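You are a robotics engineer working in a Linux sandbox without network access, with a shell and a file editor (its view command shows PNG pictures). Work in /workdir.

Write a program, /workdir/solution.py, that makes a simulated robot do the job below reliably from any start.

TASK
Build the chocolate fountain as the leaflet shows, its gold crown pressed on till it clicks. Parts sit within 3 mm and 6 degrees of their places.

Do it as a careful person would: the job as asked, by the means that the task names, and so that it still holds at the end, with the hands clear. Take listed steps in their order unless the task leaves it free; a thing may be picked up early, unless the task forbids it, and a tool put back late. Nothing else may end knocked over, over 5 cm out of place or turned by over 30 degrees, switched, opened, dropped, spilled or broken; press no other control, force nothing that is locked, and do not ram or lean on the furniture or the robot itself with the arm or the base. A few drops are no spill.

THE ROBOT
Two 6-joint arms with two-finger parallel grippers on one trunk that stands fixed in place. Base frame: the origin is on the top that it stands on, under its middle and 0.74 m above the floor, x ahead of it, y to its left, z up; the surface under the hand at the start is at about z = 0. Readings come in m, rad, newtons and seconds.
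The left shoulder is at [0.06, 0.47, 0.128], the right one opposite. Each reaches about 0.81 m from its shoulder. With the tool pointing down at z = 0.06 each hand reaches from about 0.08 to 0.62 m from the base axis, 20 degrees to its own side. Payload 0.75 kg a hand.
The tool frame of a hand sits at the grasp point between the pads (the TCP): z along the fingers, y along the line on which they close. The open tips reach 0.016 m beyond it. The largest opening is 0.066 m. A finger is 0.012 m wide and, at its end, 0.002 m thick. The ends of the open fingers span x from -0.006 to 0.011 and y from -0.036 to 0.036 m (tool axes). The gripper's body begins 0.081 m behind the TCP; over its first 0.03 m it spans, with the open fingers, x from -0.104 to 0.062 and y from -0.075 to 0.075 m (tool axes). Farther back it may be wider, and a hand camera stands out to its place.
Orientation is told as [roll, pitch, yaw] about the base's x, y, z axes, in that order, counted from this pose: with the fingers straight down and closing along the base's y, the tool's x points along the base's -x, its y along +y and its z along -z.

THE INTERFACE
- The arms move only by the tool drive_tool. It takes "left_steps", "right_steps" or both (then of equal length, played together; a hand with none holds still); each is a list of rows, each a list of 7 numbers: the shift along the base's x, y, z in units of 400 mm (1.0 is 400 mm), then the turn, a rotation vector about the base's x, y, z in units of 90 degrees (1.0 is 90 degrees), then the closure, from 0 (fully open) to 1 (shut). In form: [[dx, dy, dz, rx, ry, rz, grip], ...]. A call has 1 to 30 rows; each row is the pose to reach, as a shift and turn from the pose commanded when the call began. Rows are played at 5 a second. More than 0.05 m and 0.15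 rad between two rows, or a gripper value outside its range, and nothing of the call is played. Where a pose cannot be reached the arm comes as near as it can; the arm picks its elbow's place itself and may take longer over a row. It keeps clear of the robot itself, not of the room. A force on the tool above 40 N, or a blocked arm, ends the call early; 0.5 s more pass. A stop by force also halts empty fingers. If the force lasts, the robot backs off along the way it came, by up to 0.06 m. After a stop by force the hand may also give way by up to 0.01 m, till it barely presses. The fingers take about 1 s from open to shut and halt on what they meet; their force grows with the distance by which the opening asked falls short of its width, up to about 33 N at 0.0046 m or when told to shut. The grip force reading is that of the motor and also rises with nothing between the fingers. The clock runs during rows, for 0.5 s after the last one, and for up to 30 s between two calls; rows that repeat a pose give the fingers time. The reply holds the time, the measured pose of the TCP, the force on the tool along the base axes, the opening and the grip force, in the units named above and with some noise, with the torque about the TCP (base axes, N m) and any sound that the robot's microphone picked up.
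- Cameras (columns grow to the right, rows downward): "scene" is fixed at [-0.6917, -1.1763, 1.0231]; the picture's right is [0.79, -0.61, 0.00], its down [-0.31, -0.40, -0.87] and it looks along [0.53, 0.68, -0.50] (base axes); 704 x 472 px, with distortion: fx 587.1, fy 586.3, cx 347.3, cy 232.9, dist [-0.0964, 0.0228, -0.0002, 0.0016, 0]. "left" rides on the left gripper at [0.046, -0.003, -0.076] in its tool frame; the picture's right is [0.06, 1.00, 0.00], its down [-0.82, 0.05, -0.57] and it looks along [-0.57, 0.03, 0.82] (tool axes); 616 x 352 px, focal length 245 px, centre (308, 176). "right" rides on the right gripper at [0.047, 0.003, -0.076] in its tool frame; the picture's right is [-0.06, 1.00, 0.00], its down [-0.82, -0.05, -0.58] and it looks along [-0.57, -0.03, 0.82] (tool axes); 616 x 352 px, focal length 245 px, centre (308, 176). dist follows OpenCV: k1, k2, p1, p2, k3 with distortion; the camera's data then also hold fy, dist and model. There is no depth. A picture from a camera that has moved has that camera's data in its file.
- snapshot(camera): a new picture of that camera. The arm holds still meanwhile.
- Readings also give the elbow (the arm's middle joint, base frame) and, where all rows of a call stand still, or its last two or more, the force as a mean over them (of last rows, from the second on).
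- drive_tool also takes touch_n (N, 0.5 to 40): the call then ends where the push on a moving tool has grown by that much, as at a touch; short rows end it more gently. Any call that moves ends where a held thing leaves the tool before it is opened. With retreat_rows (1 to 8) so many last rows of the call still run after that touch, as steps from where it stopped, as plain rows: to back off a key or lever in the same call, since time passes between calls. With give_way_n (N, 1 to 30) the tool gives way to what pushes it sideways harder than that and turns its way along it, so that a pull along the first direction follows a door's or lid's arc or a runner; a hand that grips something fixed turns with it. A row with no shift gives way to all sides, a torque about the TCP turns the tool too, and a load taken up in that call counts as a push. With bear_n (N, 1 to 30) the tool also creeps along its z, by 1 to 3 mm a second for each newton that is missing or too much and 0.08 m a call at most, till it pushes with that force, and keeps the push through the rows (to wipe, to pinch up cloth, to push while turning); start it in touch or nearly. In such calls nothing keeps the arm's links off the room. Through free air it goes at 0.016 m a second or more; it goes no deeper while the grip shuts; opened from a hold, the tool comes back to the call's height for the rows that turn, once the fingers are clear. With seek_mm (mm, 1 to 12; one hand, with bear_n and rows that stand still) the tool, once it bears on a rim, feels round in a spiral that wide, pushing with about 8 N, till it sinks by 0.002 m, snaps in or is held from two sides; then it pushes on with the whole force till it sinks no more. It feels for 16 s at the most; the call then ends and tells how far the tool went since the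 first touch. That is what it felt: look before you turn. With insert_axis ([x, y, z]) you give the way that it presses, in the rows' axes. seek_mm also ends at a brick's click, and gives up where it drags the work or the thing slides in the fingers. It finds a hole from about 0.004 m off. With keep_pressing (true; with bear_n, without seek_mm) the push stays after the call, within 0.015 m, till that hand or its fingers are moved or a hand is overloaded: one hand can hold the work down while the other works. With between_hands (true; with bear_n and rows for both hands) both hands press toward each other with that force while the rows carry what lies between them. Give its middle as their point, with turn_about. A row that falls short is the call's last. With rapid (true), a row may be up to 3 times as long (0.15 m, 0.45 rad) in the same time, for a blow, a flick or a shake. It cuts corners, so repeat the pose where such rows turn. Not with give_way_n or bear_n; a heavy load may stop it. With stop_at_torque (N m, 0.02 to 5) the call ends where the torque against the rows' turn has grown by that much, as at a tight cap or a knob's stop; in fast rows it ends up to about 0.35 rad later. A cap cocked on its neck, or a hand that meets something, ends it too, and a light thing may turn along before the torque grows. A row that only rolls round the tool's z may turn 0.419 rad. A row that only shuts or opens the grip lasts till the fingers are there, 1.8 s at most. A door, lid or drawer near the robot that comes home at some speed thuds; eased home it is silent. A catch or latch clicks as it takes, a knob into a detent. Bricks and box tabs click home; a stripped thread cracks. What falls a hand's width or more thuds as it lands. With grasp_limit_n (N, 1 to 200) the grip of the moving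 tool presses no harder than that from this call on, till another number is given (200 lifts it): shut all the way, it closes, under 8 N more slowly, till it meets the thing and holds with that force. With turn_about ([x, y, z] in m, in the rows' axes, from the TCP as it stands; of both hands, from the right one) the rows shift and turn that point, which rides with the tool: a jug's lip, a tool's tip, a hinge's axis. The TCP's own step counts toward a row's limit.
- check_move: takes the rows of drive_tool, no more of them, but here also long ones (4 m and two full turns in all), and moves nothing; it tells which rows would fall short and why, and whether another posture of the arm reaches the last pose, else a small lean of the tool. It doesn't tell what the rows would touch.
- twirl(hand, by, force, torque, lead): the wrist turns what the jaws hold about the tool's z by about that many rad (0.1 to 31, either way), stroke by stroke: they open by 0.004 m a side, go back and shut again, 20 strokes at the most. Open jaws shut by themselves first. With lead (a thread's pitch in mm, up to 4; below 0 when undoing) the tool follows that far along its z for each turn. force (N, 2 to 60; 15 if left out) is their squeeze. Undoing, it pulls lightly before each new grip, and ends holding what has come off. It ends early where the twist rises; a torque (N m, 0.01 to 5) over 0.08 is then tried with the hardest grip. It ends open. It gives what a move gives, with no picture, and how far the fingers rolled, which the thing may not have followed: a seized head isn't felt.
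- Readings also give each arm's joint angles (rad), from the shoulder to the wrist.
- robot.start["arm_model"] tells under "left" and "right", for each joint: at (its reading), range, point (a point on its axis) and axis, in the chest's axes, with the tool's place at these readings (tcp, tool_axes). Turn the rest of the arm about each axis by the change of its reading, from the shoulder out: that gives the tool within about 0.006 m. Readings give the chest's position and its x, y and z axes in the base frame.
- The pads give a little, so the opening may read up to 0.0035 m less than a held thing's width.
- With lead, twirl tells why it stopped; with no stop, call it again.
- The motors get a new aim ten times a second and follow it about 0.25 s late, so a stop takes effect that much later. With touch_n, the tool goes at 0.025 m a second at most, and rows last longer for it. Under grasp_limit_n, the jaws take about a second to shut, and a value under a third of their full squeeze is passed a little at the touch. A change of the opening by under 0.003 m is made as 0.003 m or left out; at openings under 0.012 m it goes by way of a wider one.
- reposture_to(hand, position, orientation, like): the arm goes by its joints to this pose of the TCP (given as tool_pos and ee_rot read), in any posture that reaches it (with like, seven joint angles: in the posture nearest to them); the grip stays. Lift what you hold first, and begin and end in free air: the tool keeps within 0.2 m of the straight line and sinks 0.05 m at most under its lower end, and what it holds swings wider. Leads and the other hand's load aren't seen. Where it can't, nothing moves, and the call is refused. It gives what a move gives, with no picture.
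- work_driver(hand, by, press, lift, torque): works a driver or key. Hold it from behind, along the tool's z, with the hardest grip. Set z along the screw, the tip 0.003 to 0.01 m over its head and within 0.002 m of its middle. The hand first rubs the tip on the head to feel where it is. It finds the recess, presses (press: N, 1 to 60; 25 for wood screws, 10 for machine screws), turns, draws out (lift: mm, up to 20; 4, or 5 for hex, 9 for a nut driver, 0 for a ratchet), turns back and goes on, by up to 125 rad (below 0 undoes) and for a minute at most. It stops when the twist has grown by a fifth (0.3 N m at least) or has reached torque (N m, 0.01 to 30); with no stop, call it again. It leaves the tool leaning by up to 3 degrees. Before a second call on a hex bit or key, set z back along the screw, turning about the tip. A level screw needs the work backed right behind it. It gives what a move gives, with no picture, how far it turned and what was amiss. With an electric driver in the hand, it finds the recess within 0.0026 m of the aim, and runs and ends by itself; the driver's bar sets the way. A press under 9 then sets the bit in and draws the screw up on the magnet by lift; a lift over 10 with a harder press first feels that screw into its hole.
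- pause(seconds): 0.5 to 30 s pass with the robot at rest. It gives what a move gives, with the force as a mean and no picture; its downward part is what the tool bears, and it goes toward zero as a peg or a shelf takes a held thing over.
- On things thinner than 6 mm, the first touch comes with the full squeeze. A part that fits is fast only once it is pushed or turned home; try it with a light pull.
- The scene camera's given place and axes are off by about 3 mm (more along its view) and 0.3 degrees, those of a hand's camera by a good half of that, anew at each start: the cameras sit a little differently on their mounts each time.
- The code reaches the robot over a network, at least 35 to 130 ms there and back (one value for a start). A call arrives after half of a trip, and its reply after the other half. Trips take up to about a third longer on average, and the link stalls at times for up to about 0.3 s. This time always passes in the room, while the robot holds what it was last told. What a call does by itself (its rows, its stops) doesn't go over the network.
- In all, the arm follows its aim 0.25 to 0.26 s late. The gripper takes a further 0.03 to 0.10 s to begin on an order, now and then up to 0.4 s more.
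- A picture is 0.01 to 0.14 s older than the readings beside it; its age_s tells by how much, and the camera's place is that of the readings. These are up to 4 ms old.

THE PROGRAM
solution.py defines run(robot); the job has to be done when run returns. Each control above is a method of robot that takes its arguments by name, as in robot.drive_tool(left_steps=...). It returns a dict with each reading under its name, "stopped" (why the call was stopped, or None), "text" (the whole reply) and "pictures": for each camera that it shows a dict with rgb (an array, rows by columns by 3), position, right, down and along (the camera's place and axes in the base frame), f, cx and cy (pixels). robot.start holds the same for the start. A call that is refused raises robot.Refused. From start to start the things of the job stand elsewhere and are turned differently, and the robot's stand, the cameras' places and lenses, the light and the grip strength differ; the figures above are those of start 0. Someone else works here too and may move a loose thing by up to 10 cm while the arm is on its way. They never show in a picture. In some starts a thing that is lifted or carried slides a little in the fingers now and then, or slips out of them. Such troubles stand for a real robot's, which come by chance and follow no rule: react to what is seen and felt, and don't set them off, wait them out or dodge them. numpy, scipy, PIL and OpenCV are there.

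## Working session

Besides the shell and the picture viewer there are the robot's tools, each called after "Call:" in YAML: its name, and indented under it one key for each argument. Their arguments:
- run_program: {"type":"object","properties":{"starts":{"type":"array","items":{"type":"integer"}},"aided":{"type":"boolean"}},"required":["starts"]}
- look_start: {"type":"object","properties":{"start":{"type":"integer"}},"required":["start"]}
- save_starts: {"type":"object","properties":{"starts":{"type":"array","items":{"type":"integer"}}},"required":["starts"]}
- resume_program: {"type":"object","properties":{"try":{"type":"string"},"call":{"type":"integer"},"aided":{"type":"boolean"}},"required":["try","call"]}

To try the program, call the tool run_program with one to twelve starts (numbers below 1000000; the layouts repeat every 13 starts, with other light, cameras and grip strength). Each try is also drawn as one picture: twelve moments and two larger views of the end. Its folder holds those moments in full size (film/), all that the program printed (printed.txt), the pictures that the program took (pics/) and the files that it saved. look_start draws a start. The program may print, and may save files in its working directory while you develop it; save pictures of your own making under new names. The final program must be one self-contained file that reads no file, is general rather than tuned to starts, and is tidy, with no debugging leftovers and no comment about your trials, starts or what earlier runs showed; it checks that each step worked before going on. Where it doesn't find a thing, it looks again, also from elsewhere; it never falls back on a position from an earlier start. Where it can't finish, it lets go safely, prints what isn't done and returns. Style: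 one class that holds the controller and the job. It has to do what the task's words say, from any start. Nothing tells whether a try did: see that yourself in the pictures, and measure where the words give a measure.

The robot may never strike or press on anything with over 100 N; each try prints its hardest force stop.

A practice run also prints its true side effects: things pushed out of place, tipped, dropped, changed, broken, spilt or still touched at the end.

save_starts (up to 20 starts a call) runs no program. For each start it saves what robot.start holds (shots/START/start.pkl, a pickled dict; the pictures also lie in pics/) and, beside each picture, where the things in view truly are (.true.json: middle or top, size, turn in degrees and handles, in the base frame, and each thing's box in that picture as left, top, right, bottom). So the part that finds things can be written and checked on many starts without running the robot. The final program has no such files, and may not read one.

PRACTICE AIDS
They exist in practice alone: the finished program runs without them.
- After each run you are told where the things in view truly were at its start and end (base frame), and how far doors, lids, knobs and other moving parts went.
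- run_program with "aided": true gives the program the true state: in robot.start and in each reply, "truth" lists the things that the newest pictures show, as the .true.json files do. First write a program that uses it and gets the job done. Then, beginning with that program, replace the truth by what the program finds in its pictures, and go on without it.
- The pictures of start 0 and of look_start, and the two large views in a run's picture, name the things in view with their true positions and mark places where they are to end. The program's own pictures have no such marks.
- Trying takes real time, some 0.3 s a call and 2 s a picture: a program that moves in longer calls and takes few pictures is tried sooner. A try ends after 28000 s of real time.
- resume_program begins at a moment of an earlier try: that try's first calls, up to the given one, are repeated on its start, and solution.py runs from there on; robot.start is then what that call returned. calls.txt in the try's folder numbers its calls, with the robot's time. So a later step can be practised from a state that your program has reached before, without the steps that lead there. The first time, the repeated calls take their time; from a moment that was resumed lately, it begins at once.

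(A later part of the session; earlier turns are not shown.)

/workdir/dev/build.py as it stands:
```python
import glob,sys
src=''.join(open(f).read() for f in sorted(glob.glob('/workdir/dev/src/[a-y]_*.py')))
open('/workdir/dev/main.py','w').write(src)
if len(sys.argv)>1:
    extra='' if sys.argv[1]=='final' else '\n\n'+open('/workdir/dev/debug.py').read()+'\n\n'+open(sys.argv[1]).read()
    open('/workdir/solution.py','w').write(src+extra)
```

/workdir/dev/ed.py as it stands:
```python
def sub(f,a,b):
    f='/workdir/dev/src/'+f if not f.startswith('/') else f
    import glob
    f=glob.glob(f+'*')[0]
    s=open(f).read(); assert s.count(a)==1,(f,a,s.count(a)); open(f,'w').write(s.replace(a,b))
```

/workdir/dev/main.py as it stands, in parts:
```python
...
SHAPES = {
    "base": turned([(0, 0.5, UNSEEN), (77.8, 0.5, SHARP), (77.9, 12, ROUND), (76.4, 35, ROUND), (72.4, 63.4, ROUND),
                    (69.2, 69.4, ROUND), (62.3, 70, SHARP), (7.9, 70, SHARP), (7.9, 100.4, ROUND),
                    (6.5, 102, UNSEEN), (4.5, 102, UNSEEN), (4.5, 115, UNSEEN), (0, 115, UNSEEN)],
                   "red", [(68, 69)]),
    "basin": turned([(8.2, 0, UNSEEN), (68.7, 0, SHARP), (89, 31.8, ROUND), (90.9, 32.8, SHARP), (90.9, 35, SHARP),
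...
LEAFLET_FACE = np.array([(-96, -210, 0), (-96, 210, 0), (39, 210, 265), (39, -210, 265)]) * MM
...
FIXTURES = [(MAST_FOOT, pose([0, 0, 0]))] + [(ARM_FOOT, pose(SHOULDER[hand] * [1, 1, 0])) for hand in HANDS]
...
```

```bash
cd /workdir && cat dev/src/i_place.py dev/src/j_job.py; cat dev/debug.py; cat tmp/rf.py
```

```text
    # ------------------------------------------------------------ putting on

    def bring(self, hand, name):
        """Carries the held part upright over the tower; returns the balls that the arm sweeps from there on."""
        turns = np.arange(30, 360, 60 if name == "auger" else 7.5) * DEG + yaw_of(self.where("base")[:3, 0])
        for _ in range(3):
            hold = inverse(self.where(name)) @ self.where(hand)
            way = self.way_down(name, pose(self.seat(name), about(2, turns)) @ hold)
            q, space, merit = self.rate(hand, way, near=self.tower, avoid=())
            best = (merit - 0.002 * np.nan_to_num(np.abs(q[:, 0] - self.joints(hand))[:, 3:].sum(1))).argmax()
            if space[best] < 0:
                break
            self.travel(hand, q[best, 0])
            self.check_hold(hand, name)
            if tilt_of(self.where(name)) < 6 * DEG:
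                return np.concatenate(self.balls(hand, q[best]), 1).reshape(-1, 4)
        raise RuntimeError(f"the {name} cannot be put on as it is held")

    def watch(self, eye, target, swept):
        """Puts a camera where it sees target crosswise to the other hand, and keeps out of that one's way."""
        own = yaw_of(target - SHOULDER[eye])
        crosswise = own + wrap(yaw_of(self.where(OTHER[eye])[:3, 1]) - own, np.pi)
        if not self.face(eye, target, crosswise, 22 * DEG, 0.16, 0.025, avoid=swept):
            raise RuntimeError(f"the {eye} hand finds no place to watch from")

    def observe(self, hand, name, onto):
        """Looks with both cameras at the tower and the part that is being put on."""
        self.check_hold(hand, name)
        view = self.look(OTHER[hand])
        self.base_seen = self.measure(view, "base", FAINT_FIT)
        if not self.base_seen:
            raise RuntimeError("the base is not where it was")
        if onto != "base":
            self.measure(view, onto)
        self.measure(view, name)

    def misfit(self, name, onto, gate):
        """A part's height over its seat, the level way from its mouth to the gate, and the turn that rights it."""
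        spec, T, below = PARTS[name], self.where(name), self.where(onto)
        mouth = T[:3, 3] + spec.mouth * T[:3, 2]
        centre = below[:3, 3] + below[:3, 2] * (spec.seat + gate + spec.mouth - below[2, 3])
        turn = np.cross(T[:3, 2], UP)
        if name == "auger":
            wanted = yaw_of(self.where("base")[:3, 0]) + AUGER_TURNS[self.misses % len(AUGER_TURNS)]
            turn[2] = wrap(wanted - yaw_of(T[:3, 0]), 60 * DEG)
        return Record(height=mouth[2] - spec.mouth - spec.seat, mouth=mouth, aside=(centre - mouth) * [1, 1, 0], turn=turn)

    def line_up(self, hand, name, onto, gate):
        """Lowers the held part in ever smaller steps to just above a gate, upright and on its axis."""
        seen_at = np.inf
        for _ in range(50):
            left = self.misfit(name, onto, gate).height - gate
            if not 0.65 * seen_at - 1 * MM < left < seen_at + 4 * MM:
                self.observe(hand, name, onto)
                seen_at = left
            misfit = self.misfit(name, onto, gate)
            left = misfit.height - gate
            astray = np.linalg.norm(misfit.aside) > 1.5 * MM + 0.3 * abs(left) or tilt_of(self.where(name)) > 4 * DEG
            if left < (-2.5 * MM if astray else 1.3 * MM):
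                return
            turn = misfit.turn * (left > 10 * MM and np.linalg.norm(misfit.turn) > 0.7 * DEG)
            drop = min(0, left - 15 * MM) if astray else np.clip(0.3 * left, 1 * MM, 25 * MM)
            step = (misfit.aside * (0.9 if left > 10 * MM else 0.6) - drop * UP
                    + np.cross(turn, self.where(hand)[:3, 3] - misfit.mouth))
            self.shift(hand, step, turn, pace=6 * MM)
        raise RuntimeError(f"the {name} does not come into line with the {onto}")

    def enter(self, hand, name, onto, gate):
        """Pushes the mouth through a gate; feels for the hole if the part stands on the rim."""
        self.shift(hand, -6 * MM * UP, pace=3 * MM)
        self.observe(hand, name, onto)
        if self.misfit(name, onto, gate).height > gate - 2.5 * MM:
            self.drive(hand, np.zeros((3, 3)), bear_n=5, seek_mm=3, insert_axis=[0, 0, -1])
            self.observe(hand, name, onto)
        if self.misfit(name, onto, gate).height > gate - 2.5 * MM:
            raise RuntimeError(f"the {name} does not go onto the {onto}")

    def settle(self, hand, name, onto, gate):
        """Lowers the part till it is on its seat or goes no farther."""
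        for _ in range(8):
            height = self.misfit(name, onto, gate).height
            if height < 0.5 * MM:
                return
            self.shift(hand, -min(height + 1 * MM, 12 * MM) * UP, pace=4 * MM)
            self.observe(hand, name, onto)
            if self.misfit(name, onto, gate).height > height - 0.2 * min(height, 12 * MM):
                return

    def put_on(self, name):
        hand, spec = self.things[name].parent, PARTS[name]
        swept = self.bring(hand, name)
        self.clicked &= name != "crown"
        for onto, gate in spec.gates:
            self.watch(OTHER[hand], self.seat(name) + (gate + spec.mouth) * UP, swept)
            self.line_up(hand, name, onto, gate)
            self.enter(hand, name, onto, gate)
        self.settle(hand, name, *spec.gates[-1])
        self.put(name, "base", self.where(name), spread(0.6, 1, 0.8, 5 * (name == "auger")))
        self.release(hand, name)
        seen = False
        for view in map(self.look, HANDS):
            self.measure(view, "base")
            seen |= self.follow(view, name, spread(1, 6, 2))
        if seen:
            self.accept(name)
        if name not in self.tower:
            raise RuntimeError(f"the {name} is not on its seat")

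    def accept(self, name):
        """Counts a part to the tower if it is on its seat."""
        T = self.where(name)
        if np.linalg.norm(T[:3, 3] - self.seat(name)) < 2.5 * MM and tilt_of(T) < 5 * DEG:
            self.tower.append(name)

    def press(self, name):
        """Sets both fingertips into the crown's bowl and bears down till it clicks."""
        hand = self.hand_for(self.seat(name))
        self.open_to(hand, PRESS_GAP)
        yaw, tilts = yaw_of(self.seat(name) - SHOULDER[hand])[None], PARTS[name].tilts
        inside = np.concatenate([self.grasps(name, self.seat(name), yaw, tilt) for tilt in tilts])
        q, space, merit = self.rate(hand, np.stack([shifted(inside, 0.05 * UP), inside], 1), near=self.tower)
        if space.max() < 0:
            raise RuntimeError(f"no hand can press the {name}")
        self.travel(hand, q[merit.argmax(), 0])
        above = self.where(hand)
        try:
            for height in (0.03, 0.018, 0.008, 0.002):
                if not self.follow(self.look(hand), name, spread(2, 0, 0)):
                    self.tower.remove(name)
                    raise RuntimeError(f"the {name} is not to be seen on the column")
                goal = self.grasps(name, self.where(name)[:3, 3], yaw, tilts[merit.argmax()])[0]
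                self.steer(hand, shifted(goal, height * UP), pace=5 * MM)
            self.bear_down(hand)
        finally:
            self.open_to(hand, PRESS_GAP - 8 * MM)
            self.go(hand, above, 12 * MM, pace=6 * MM)
        self.follow(self.look(hand), name, spread(1, 2, 0))
        if not self.clicked:
            raise RuntimeError(f"the {name} has not clicked")

    def bear_down(self, hand):
        """Pushes ever harder and keeps the tool from straying, till a click is heard; then eases off."""
        start, led = self.where(hand), np.zeros(6)
        while not self.clicked and self.reply[hand + "_ft_force"][2] < PRESS_LIMIT and led[2] > -0.12:
            now = self.where(hand)
            twist = twist_between(now, start, now[:3, 3])
            twist[2] = -PRESS_STEP
            self.shift(hand, twist[:3], twist[3:], pace=4 * MM)
            led += twist
        self.shift(hand, -led[:3], -led[3:], pace=6 * MM)

    # ------------------------------------------------------------ the job

    def withdraw(self, hand):
        """Opens an empty hand and draws it back from whatever it is close to."""
        self.reset((hand, "load"), ARM_ERRORS["load"])
        self.open_to(hand, OPENING)
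        if self.clearance(hand, self.joints(hand)[None])[0] < 0.025:
            self.go(hand, backed(self.where(hand), 0.07), 12 * MM, pace=6 * MM)

    def get_clear(self):
        """Lifts a part that is still held off what it is on, and frees the empty hands."""
        self.take(self.robot.pause(seconds=0.5))
        for hand in HANDS:
            name = self.held(hand)
            if name and self.gap[hand] > EMPTY_GAP:
                self.lift_clear(hand, name)
                continue
            if name:
                self.put(name, None, pose(self.where(name)[:3, 3] * [1, 1, 0]), ON_TABLE)
            self.withdraw(hand)

    def recover(self, name):
        """After a mishap, finds out where the part is now. A hold that has failed too often is given up."""
        self.get_clear()
        hand = self.things[name].parent
        if not self.base_seen:
            self.search_base(OTHER[hand] if hand in HANDS else self.hand_for(self.seat(name)))
        if hand in HANDS:
            self.misses += 1
            if self.misses >= len(AUGER_TURNS) or not self.sees_hold(hand, name):
                self.set_down(hand, name)
        elif name not in self.tower:
            self.search(name)

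    def add(self, name):
        """Does one step of the leaflet, and tries again where something goes wrong."""
        for attempt in range(ATTEMPTS):
            try:
                if attempt:
                    self.recover(name)
                if name not in self.tower:
                    if self.things[name].parent not in HANDS:
                        self.pick(name)
                    self.put_on(name)
                if name == "crown" and not self.clicked:
                    self.press(name)
                return
            except self.troubles as trouble:
                print(f"Trouble with the {name}: {trouble}")
        raise RuntimeError(f"the {name} could not be put on")

    def finish(self):
        """Puts down what is still held and takes the hands away."""
        try:
            self.get_clear()
            for hand in filter(self.held, HANDS):
                self.set_down(hand, self.held(hand))
            for hand in HANDS:
                self.rest(hand)
        except self.troubles as trouble:
            print(f"The hands stay where they are: {trouble}")

    def build(self):
        """Does the whole job and tells what is left undone."""
        steps = list(PARTS)
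        try:
            self.explore()
            while steps:
                self.add(steps[0])
                del steps[0]
        except self.troubles as trouble:
            print(f"Giving up: {trouble}")
        self.finish()
        print(f"Not done: {', '.join(steps)}" if steps else "The fountain is built and its crown has clicked.")


def run(robot):
    FountainBuilder(robot).build()
import pickle, time, os, sys, traceback
np.set_printoptions(precision=1, suppress=True, linewidth=200)
NAMES={'base':'fountain base','basin':'fountain basin','auger':'auger','holder':'auger holder','column':'fountain column','large tier':'large fountain tier','medium tier':'medium fountain tier','small tier':'small fountain tier','crown':'fountain crown','guide':'auger guide','leaflet':'fountain leaflet'}
LOG=open('log.txt','w')
import builtins
def log(*a): builtins.print(*a,file=LOG,flush=True)
def print(*a): builtins.print(*a); log('PRINT',*a)
class Spy:
    busy=None
    def __init__(s,robot,n=0):
        s._r=robot; s.n=n; s.start=robot.start; s.Refused=robot.Refused; s.T={}; s.pic=None; s.note(robot.start)
    def note(s,r):
        for t in r.get('truth') or []:
            o=s.T.get(t['name'])
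            if o and t['name'] in NAMES.values() and NAMES.get(s.busy)!=t['name'] and (np.linalg.norm(np.subtract(o['centre'],t['centre']))>0.004 or abs(o['tilt']-t['tilt'])>3): log('   MOVED',s.n,t['name'],o['centre'],t['centre'],t['tilt'])
            s.T[t['name']]=t
    def __getattr__(s,k):
        f=getattr(s._r,k)
        def g(**kw):
            try: r=f(**kw)
            except s.Refused as e: log('   ! REFUSED',k,e,kw if k!='drive_tool' else ''); raise
            s.n+=1; s.note(r)
            if k=='snapshot': s.pic=r['pictures'][kw['camera']]
            else:
                extra=[l for l in r['text'].split('\n') if l and not l.startswith(('left_','right_','chest','time_s')) and 'joints allow' not in l]
                if extra or r.get('stopped'): log('   !',s.n,k,r.get('stopped'),extra)
            return r
        return g
class Debug(FountainBuilder):
    verbose=True; views=None
    def look(s,hand):
        v=super().look(hand); v.n=s.robot.n; v.pic=s.robot.pic
        if s.views is None: s.views=[]
        s.views.append(dict(n=v.n,hand=hand,motors=v.motors,gap=v.gap,pic={k:x for k,x in v.pic.items() if k!='rgb'},state=s.state(),truth=dict(s.robot.T)))
        os.makedirs('v',exist_ok=True); np.save(f'v/{v.n}.npy',v.pic['rgb'])
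        return v
    def guess(s,views,name,parent,poses,sigma):
        s.verbose=False
        try: r=super().guess(views,name,parent,poses,sigma)
        finally: s.verbose=True
        T=s.where(name); log(f'    guess {name} on {parent} {len(views)} views {len(poses)} poses -> {r} {T[:3,3]*1e3} yaw {yaw_of(T[:3,0])/DEG:.0f}'); return r
    def fit(s,view,name):
        f=super().fit(view,name)
        if s.verbose: log(f'    fit {view.n} {view.hand} {name}+0', 'none' if not hasattr(f,'twist') else f'n0 sc {f.score:.2f} sur {f.surprise:.1f} {f.twist[:3]*1e3} {f.twist[3:]/DEG}')
        return f
    def plan(s,name):
        p=super().plan(name); log(f'PLAN {name} {p.hand} tilt {p.tilt/DEG:.0f} yaw {p.yaw/DEG:.0f} space {p.space*1e3:.0f} q {p.q[2]/DEG}'); return p
    def drive(s,hand,shifts,turns=None,**o):
        a=s.where(hand)
        try: return super().drive(hand,shifts,turns,**o)
        finally:
            b=s.where(hand); tw=twist_between(a,b,a[:3,3]); name=s.held(hand)
            log(f'  drive {s.robot.n} {hand} cmd {shifts[-1]*1e3} {"" if turns is None else turns[-1]/DEG} got {tw[:3]*1e3} {tw[3:]/DEG} gap {s.gap[hand]*1e3:.1f} F {np.array(s.reply[hand+"_ft_force"])} {o or ""}',s.mis(name) if name else '')
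    onto=None
    def misfit(s,name,*a):
        s.onto=a; return super().misfit(name,*a)
    def mis(s,name):
        m=FountainBuilder.misfit(s,name,*(s.onto or PARTS[name].gates[0]))
        return '' if np.linalg.norm(m.aside)>0.03 else f'| h {m.height*1e3:.1f} aside {m.aside[0]*1e3:.2f} {m.aside[1]*1e3:.2f} turn {m.turn[:2]/DEG}'+(f' yaw {yaw_of(s.where(name)[:3,0])/DEG:.1f}' if name=='auger' else '')
    def observe(s,hand,name,*a,**k):
        r=super().observe(hand,name,*a,**k); log('  OBS',s.robot.n,s.mis(name)); return r
    def state(s): return pickle.dumps({k:v for k,v in s.__dict__.items() if k not in('robot','views','reply','troubles','survey_turns')})
    def put(s,name,parent,*a):
        if parent in HANDS: s.robot.busy=name
        return super().put(name,parent,*a)
    def recover(s,name):
        log('RECOVER',s.robot.n,name,sys.exc_info()[1]); s.robot.busy=None; return super().recover(name)
    def add(s,name):
        super().add(name); s.robot.busy=None; s.mark('added '+name)
    def explore(s):
        super().explore(); s.mark('explored')
    def pick(s,name):
        super().pick(name); s.mark('picked '+name)
    def mark(s,tag):
        log(f'MARK {tag} call {s.robot.n} t={s.reply["time_s"]}'); open(f'state_{s.robot.n}.pkl','wb').write(s.state())
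    @classmethod
    def resume(c,robot,path):
        s=c.__new__(c); s.robot=Spy(robot,int(path.split('_')[-1][:-4])); s.__dict__.update(pickle.load(open(path,'rb'))); s.reply=robot.start; s.troubles=(RuntimeError,robot.Refused); s.survey_turns=itertools.cycle(SURVEY_TURNS); [s.__dict__.setdefault(k,v) for k,v in dict(clicked=False,base_seen=True,misses=0,origin=None).items()]; return s
    def dump(s): pickle.dump(s.views,open('views.pkl','wb'))
    def compare(s):
        for n in s.things:
            t=s.robot.T.get(NAMES[n]); T=s.where(n)
            if t: c=T[:3,3]+T[:3,2]*t['size'][2]/2; log('  ',n,T[:3,3]*1e3,'err',(c-t['centre'])*1e3,'tilt %.1f/%s'%(tilt_of(T)/DEG,t['tilt']),'yaw %.0f/%s'%(np.arctan2(T[1,0],T[0,0])/DEG,t['yaw']))
        t=s.robot.T.get('fountain leaflet')
        if s.leaflet is not None and t: log('   leaflet',s.leaflet[:2,3]*1e3,np.arctan2(s.leaflet[1,0],s.leaflet[0,0])/DEG,t['centre'],t['yaw'])
def run(robot):
    b=Debug(Spy(robot)); t=time.process_time()
    try: b.build()
    except Exception: traceback.print_exc(); log(traceback.format_exc())
    sys.stdout=LOG; b.compare(); print('cpu',time.process_time()-t); b.dump()
```

```bash
cd /workdir && cat > tmp/e1.py <<'EOF'
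import sys; sys.path.insert(0,'dev')
from ed import sub
sub('g_', '''        return np.all([np.linalg.norm(places - T[:3, 3], axis=-1) > 0.85 * (shape.radius + SHAPES[name].radius)
                       for shape, T in others + FIXTURES], axis=0)
''', '''        free = [np.linalg.norm(places - T[:3, 3], axis=-1) > 0.85 * (shape.radius + SHAPES[name].radius)
                for shape, T in others + FIXTURES]
        if self.leaflet is not None:
            local = (places - self.leaflet[:3, 3]) @ self.leaflet[:3, :3]
            free.append((local[..., 0] < LEAFLET_FACE[0, 0]) | (np.abs(local[..., 1]) > LEAFLET_FACE[1, 1]))
        return np.all(free, axis=0)
''')
EOF
python3 tmp/e1.py && python3 dev/build.py tmp/rf.py && python3 dev/lint.py; cat tmp/rf.py; ls runs | tail; nproc
```

```text
undefined set()
unused top {'run'}
unknown attr set() unused {'__init__', 'build'}
long [470, 1294, 1357, 1433] lines 1616
def run(robot):
    b=Debug(Spy(robot)); t=time.process_time()
    try: b.build()
    except Exception: traceback.print_exc(); log(traceback.format_exc())
    sys.stdout=LOG; b.compare(); print('cpu',time.process_time()-t); b.dump()
028_start107
028_start108
028_start109
028_start110
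029_start105
029_start106
029_start107
029_start108
029_start109
029_start110
2
```

Call:
run_program:
  starts: [111,112,113,114,115,116]
  aided: true

```text
start 111: the program ran to its end; ended at 732 s after 708 calls; force stops 0; side effects: none; picture: runs/030_start111/film.png
truly, at the start (base frame, m): fountain basin middle [0.312, 0.203, 0.018], turned -6.0 degrees; auger middle [0.236, 0.399, 0.093], turned -60.0 degrees; fountain column middle [0.388, 0.398, 0.078], turned 93.0 degrees; large fountain tier middle [0.288, -0.178, 0.017], turned 93.0 degrees; medium fountain tier middle [0.106, -0.274, 0.016], turned -49.0 degrees; small fountain tier middle [0.553, -0.232, 0.014], turned -13.0 degrees; auger guide middle [0.572, -0.362, 0.017], turned 146.0 degrees; fountain crown middle [0.438, -0.204, 0.013], turned -161.0 degrees; fountain base middle [0.375, 0.0, 0.058], turned -90.0 degrees; fountain leaflet middle [0.606, 0.107, 0.133], turned -90.0 degrees; auger holder middle [0.236, 0.399, 0.017], turned -60.0 degrees
truly, at the end (base frame, m): fountain basin middle [0.375, 0.0, 0.088], turned -53.0 degrees; fountain column middle [0.375, 0.001, 0.152], turned -8.0 degrees; large fountain tier middle [0.375, 0.001, 0.129], turned 12.0 degrees; medium fountain tier middle [0.375, 0.001, 0.166], turned -153.0 degrees; small fountain tier middle [0.375, 0.001, 0.199], turned -16.0 degrees; auger guide middle [0.374, 0.0, 0.243], turned 125.0 degrees; fountain crown middle [0.375, 0.001, 0.232], turned 135.0 degrees; auger holder middle [0.234, 0.399, 0.017], turned -59.0 degrees; rose bush middle [0.265, 0.61, 0.033], turned -90.0 degrees; rose bush middle [0.33, 0.61, 0.033], turned -90.0 degrees; podium middle [0.405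, 0.61, 0.023], turned -90.0 degrees; parts holder middle [0.338, 0.67, 0.009], turned -90.0 degrees; blue racehorse middle [0.26, 0.715, 0.038], turned -90.0 degrees; red racehorse middle [0.36, 0.715, 0.038], turned -90.0 degrees
The fountain is built and its crown has clicked.

start 112: the program ran to its end; ended at 847 s after 722 calls; force stops 0; side effects: none; picture: runs/030_start112/film.png
truly, at the start (base frame, m): fountain basin middle [0.242, 0.292, 0.018], turned -74.0 degrees; auger middle [0.341, 0.49, 0.093], turned -101.0 degrees; fountain column middle [0.412, 0.324, 0.078], turned 123.0 degrees; large fountain tier middle [0.192, -0.18, 0.017], turned 177.0 degrees; medium fountain tier middle [0.293, -0.391, 0.016], turned -43.0 degrees; small fountain tier middle [0.507, -0.103, 0.014], turned -141.0 degrees; auger guide middle [0.347, -0.12, 0.017], turned -127.0 degrees; fountain crown middle [0.533, -0.28, 0.013], turned 76.0 degrees; fountain base middle [0.325, 0.05, 0.058], turned -90.0 degrees; fountain leaflet middle [0.577, 0.23, 0.133], turned -92.0 degrees; auger holder middle [0.341, 0.49, 0.017], turned -101.0 degrees
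truly, at the end (base frame, m): fountain basin middle [0.325, 0.049, 0.088], turned -45.0 degrees; fountain column middle [0.325, 0.049, 0.152], turned 137.0 degrees; large fountain tier middle [0.325, 0.049, 0.129], turned 98.0 degrees; medium fountain tier middle [0.325, 0.049, 0.166], turned -93.0 degrees; small fountain tier middle [0.325, 0.049, 0.199], turned -161.0 degrees; auger guide middle [0.325, 0.05, 0.243], turned 157.0 degrees; fountain crown middle [0.325, 0.049, 0.232], turned 83.0 degrees; auger holder middle [0.338, 0.491, 0.017], turned -101.0 degrees; rose bush middle [0.28, 0.66, 0.033], turned -90.0 degrees; rose bush middle [0.215, 0.66, 0.033], turned -90.0 degrees; podium middle [0.355, 0.66, 0.023], turned -90.0 degrees; fountain leaflet middle [0.577, 0.23, 0.133], turned -92.0 degrees
Trouble with the crown: the crown is not where it was
The fountain is built and its crown has clicked.

start 113: the program ran to its end; ended at 854 s after 783 calls; force stops 0; side effects: none; picture: runs/030_start113/film.png
truly, at the start (base frame, m): fountain basin middle [0.364, 0.268, 0.018], turned -76.0 degrees; auger middle [0.307, 0.472, 0.093], turned -58.0 degrees; fountain column middle [0.459, 0.474, 0.078], turned -132.0 degrees; large fountain tier middle [0.336, -0.17, 0.017], turned -85.0 degrees; medium fountain tier middle [0.285, -0.377, 0.016], turned -146.0 degrees; small fountain tier middle [0.548, -0.163, 0.014], turned 91.0 degrees; auger guide middle [0.489, -0.289, 0.017], turned -47.0 degrees; fountain crown middle [0.528, -0.013, 0.013], turned -176.0 degrees; fountain base middle [0.375, 0.05, 0.058], turned -90.0 degrees; fountain leaflet middle [0.616, 0.269, 0.133], turned -89.0 degrees; auger holder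 middle [0.307, 0.472, 0.017], turned -58.0 degrees
truly, at the end (base frame, m): fountain basin middle [0.374, 0.05, 0.088], turned -64.0 degrees; fountain column middle [0.374, 0.05, 0.152], turned 123.0 degrees; large fountain tier middle [0.374, 0.049, 0.129], turned -12.0 degrees; medium fountain tier middle [0.374, 0.049, 0.166], turned -56.0 degrees; small fountain tier middle [0.375, 0.05, 0.199], turned 164.0 degrees; auger guide middle [0.375, 0.05, 0.243], turned 67.0 degrees; fountain crown middle [0.374, 0.05, 0.232], turned 161.0 degrees; auger holder middle [0.305, 0.473, 0.017], turned -58.0 degrees; rose bush middle [0.265, 0.66, 0.033], turned -90.0 degrees; fountain leaflet middle [0.616, 0.269, 0.133], turned -89.0 degrees
Trouble with the basin: the basin has slipped
Trouble with the large tier: stopped in row 3 (right hand): it sank and bears again, or is held from two sides; the commanded pose is now the measured one
The fountain is built and its crown has clicked.

start 114: the program ran to its end; ended at 896 s after 802 calls; force stops 0; side effects: none; picture: runs/030_start114/film.png
truly, at the start (base frame, m): fountain basin middle [0.359, 0.203, 0.018], turned 78.0 degrees; auger middle [0.258, 0.406, 0.093], turned -91.0 degrees; fountain column middle [0.388, 0.39, 0.078], turned -84.0 degrees; large fountain tier middle [0.179, -0.115, 0.017], turned -48.0 degrees; medium fountain tier middle [0.218, -0.321, 0.016], turned 30.0 degrees; small fountain tier middle [0.399, -0.215, 0.014], turned 3.0 degrees; auger guide middle [0.322, -0.501, 0.017], turned 93.0 degrees; fountain crown middle [0.544, -0.377, 0.013], turned -30.0 degrees; fountain base middle [0.375, 0.0, 0.058], turned -90.0 degrees; fountain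 leaflet middle [0.627, 0.219, 0.133], turned -88.0 degrees; auger holder middle [0.258, 0.406, 0.017], turned -91.0 degrees
truly, at the end (base frame, m): fountain basin middle [0.375, 0.0, 0.088], turned 25.0 degrees; fountain column middle [0.375, 0.0, 0.152], turned -171.0 degrees; large fountain tier middle [0.375, 0.0, 0.129], turned -116.0 degrees; medium fountain tier middle [0.375, 0.0, 0.166], turned 119.0 degrees; small fountain tier middle [0.375, 0.0, 0.199], turned -62.0 degrees; auger guide middle [0.375, 0.0, 0.243], turned -117.0 degrees; fountain crown middle [0.375, 0.0, 0.232], turned -56.0 degrees; auger holder middle [0.253, 0.405, 0.017], turned -91.0 degrees; rose bush middle [0.265, 0.61, 0.033], turned -90.0 degrees; rose bush middle [0.33, 0.61, 0.033], turned -90.0 degrees; podium middle [0.405, 0.61, 0.023], turned -90.0 degrees; parts holder middle [0.338, 0.67, 0.009], turned -90.0 degrees
Trouble with the large tier: stopped in row 3 (right hand): it sank and bears again, or is held from two sides; the commanded pose is now the measured one
Trouble with the crown: stopped in row 3 (right hand): it sank and bears again, or is held from two sides; the commanded pose is now the measured one
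Trouble with the guide: the guide is not where it was
The fountain is built and its crown has clicked.

start 115: the program ran to its end; ended at 814 s after 734 calls; force stops 0; side effects: none; picture: runs/030_start115/film.png
truly, at the start (base frame, m): fountain basin middle [0.355, 0.214, 0.018], turned -169.0 degrees; auger middle [0.211, 0.394, 0.093], turned -109.0 degrees; fountain column middle [0.421, 0.372, 0.078], turned -99.0 degrees; large fountain tier middle [0.371, -0.245, 0.017], turned -85.0 degrees; medium fountain tier middle [0.399, -0.457, 0.016], turned 7.0 degrees; small fountain tier middle [0.573, -0.225, 0.014], turned -158.0 degrees; auger guide middle [0.134, -0.223, 0.017], turned -58.0 degrees; fountain crown middle [0.529, -0.105, 0.013], turned -172.0 degrees; fountain base middle [0.375, 0.0, 0.058], turned -90.0 degrees; fountain leaflet middle [0.617, 0.227, 0.133], turned -94.0 degrees; auger holder middle [0.211, 0.394, 0.017], turned -109.0 degrees
truly, at the end (base frame, m): fountain basin middle [0.375, 0.0, 0.088], turned 136.0 degrees; fountain column middle [0.375, 0.0, 0.152], turned 169.0 degrees; large fountain tier middle [0.375, 0.0, 0.129], turned -144.0 degrees; medium fountain tier middle [0.375, 0.0, 0.166], turned 153.0 degrees; small fountain tier middle [0.375, 0.0, 0.199], turned -87.0 degrees; auger guide middle [0.375, 0.0, 0.243], turned -6.0 degrees; fountain crown middle [0.375, 0.0, 0.232], turned 170.0 degrees; auger holder middle [0.208, 0.393, 0.017], turned -109.0 degrees; rose bush middle [0.33, 0.61, 0.033], turned -90.0 degrees; podium middle [0.405, 0.61, 0.023], turned -90.0 degrees; parts holder middle [0.338, 0.67, 0.009], turned -90.0 degrees
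Trouble with the small tier: stopped in row 3 (right hand): it sank and bears again, or is held from two sides; the commanded pose is now the measured one
The fountain is built and its crown has clicked.

start 116: the program ran to its end; ended at 900 s after 887 calls; force stops 0; side effects: none; picture: runs/030_start116/film.png
truly, at the start (base frame, m): fountain basin middle [0.206, 0.284, 0.018], turned 14.0 degrees; auger middle [0.301, 0.483, 0.093], turned -95.0 degrees; fountain column middle [0.398, 0.372, 0.078], turned -65.0 degrees; large fountain tier middle [0.255, -0.143, 0.017], turned -77.0 degrees; medium fountain tier middle [0.549, -0.395, 0.016], turned 27.0 degrees; small fountain tier middle [0.43, -0.149, 0.014], turned 75.0 degrees; auger guide middle [0.168, -0.381, 0.017], turned -130.0 degrees; fountain crown middle [0.318, -0.291, 0.013], turned 130.0 degrees; fountain base middle [0.325, 0.05, 0.058], turned -90.0 degrees; fountain leaflet middle [0.555, 0.272, 0.133], turned -90.0 degrees; auger holder middle [0.301, 0.483, 0.017], turned -95.0 degrees
truly, at the end (base frame, m): fountain basin middle [0.325, 0.05, 0.088], turned 44.0 degrees; fountain column middle [0.325, 0.05, 0.152], turned -154.0 degrees; large fountain tier middle [0.325, 0.05, 0.129], turned -144.0 degrees; medium fountain tier middle [0.325, 0.05, 0.166], turned 159.0 degrees; small fountain tier middle [0.326, 0.05, 0.199], turned 24.0 degrees; auger guide middle [0.326, 0.05, 0.243], turned 25.0 degrees; fountain crown middle [0.325, 0.05, 0.232], turned -104.0 degrees; auger holder middle [0.298, 0.482, 0.017], turned -95.0 degrees; fountain leaflet middle [0.555, 0.272, 0.133], turned -90.0 degrees; rose bush middle [0.28, 0.66, 0.033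], turned -90.0 degrees; rose bush middle [0.215, 0.66, 0.033], turned -90.0 degrees; podium middle [0.355, 0.66, 0.023], turned -90.0 degrees
Trouble with the guide: no hand can get at the guide
Trouble with the guide: the guide is not where it was
Trouble with the guide: the guide is not where it was
Trouble with the guide: the guide is not where it was
The fountain is built and its crown has clicked.
```

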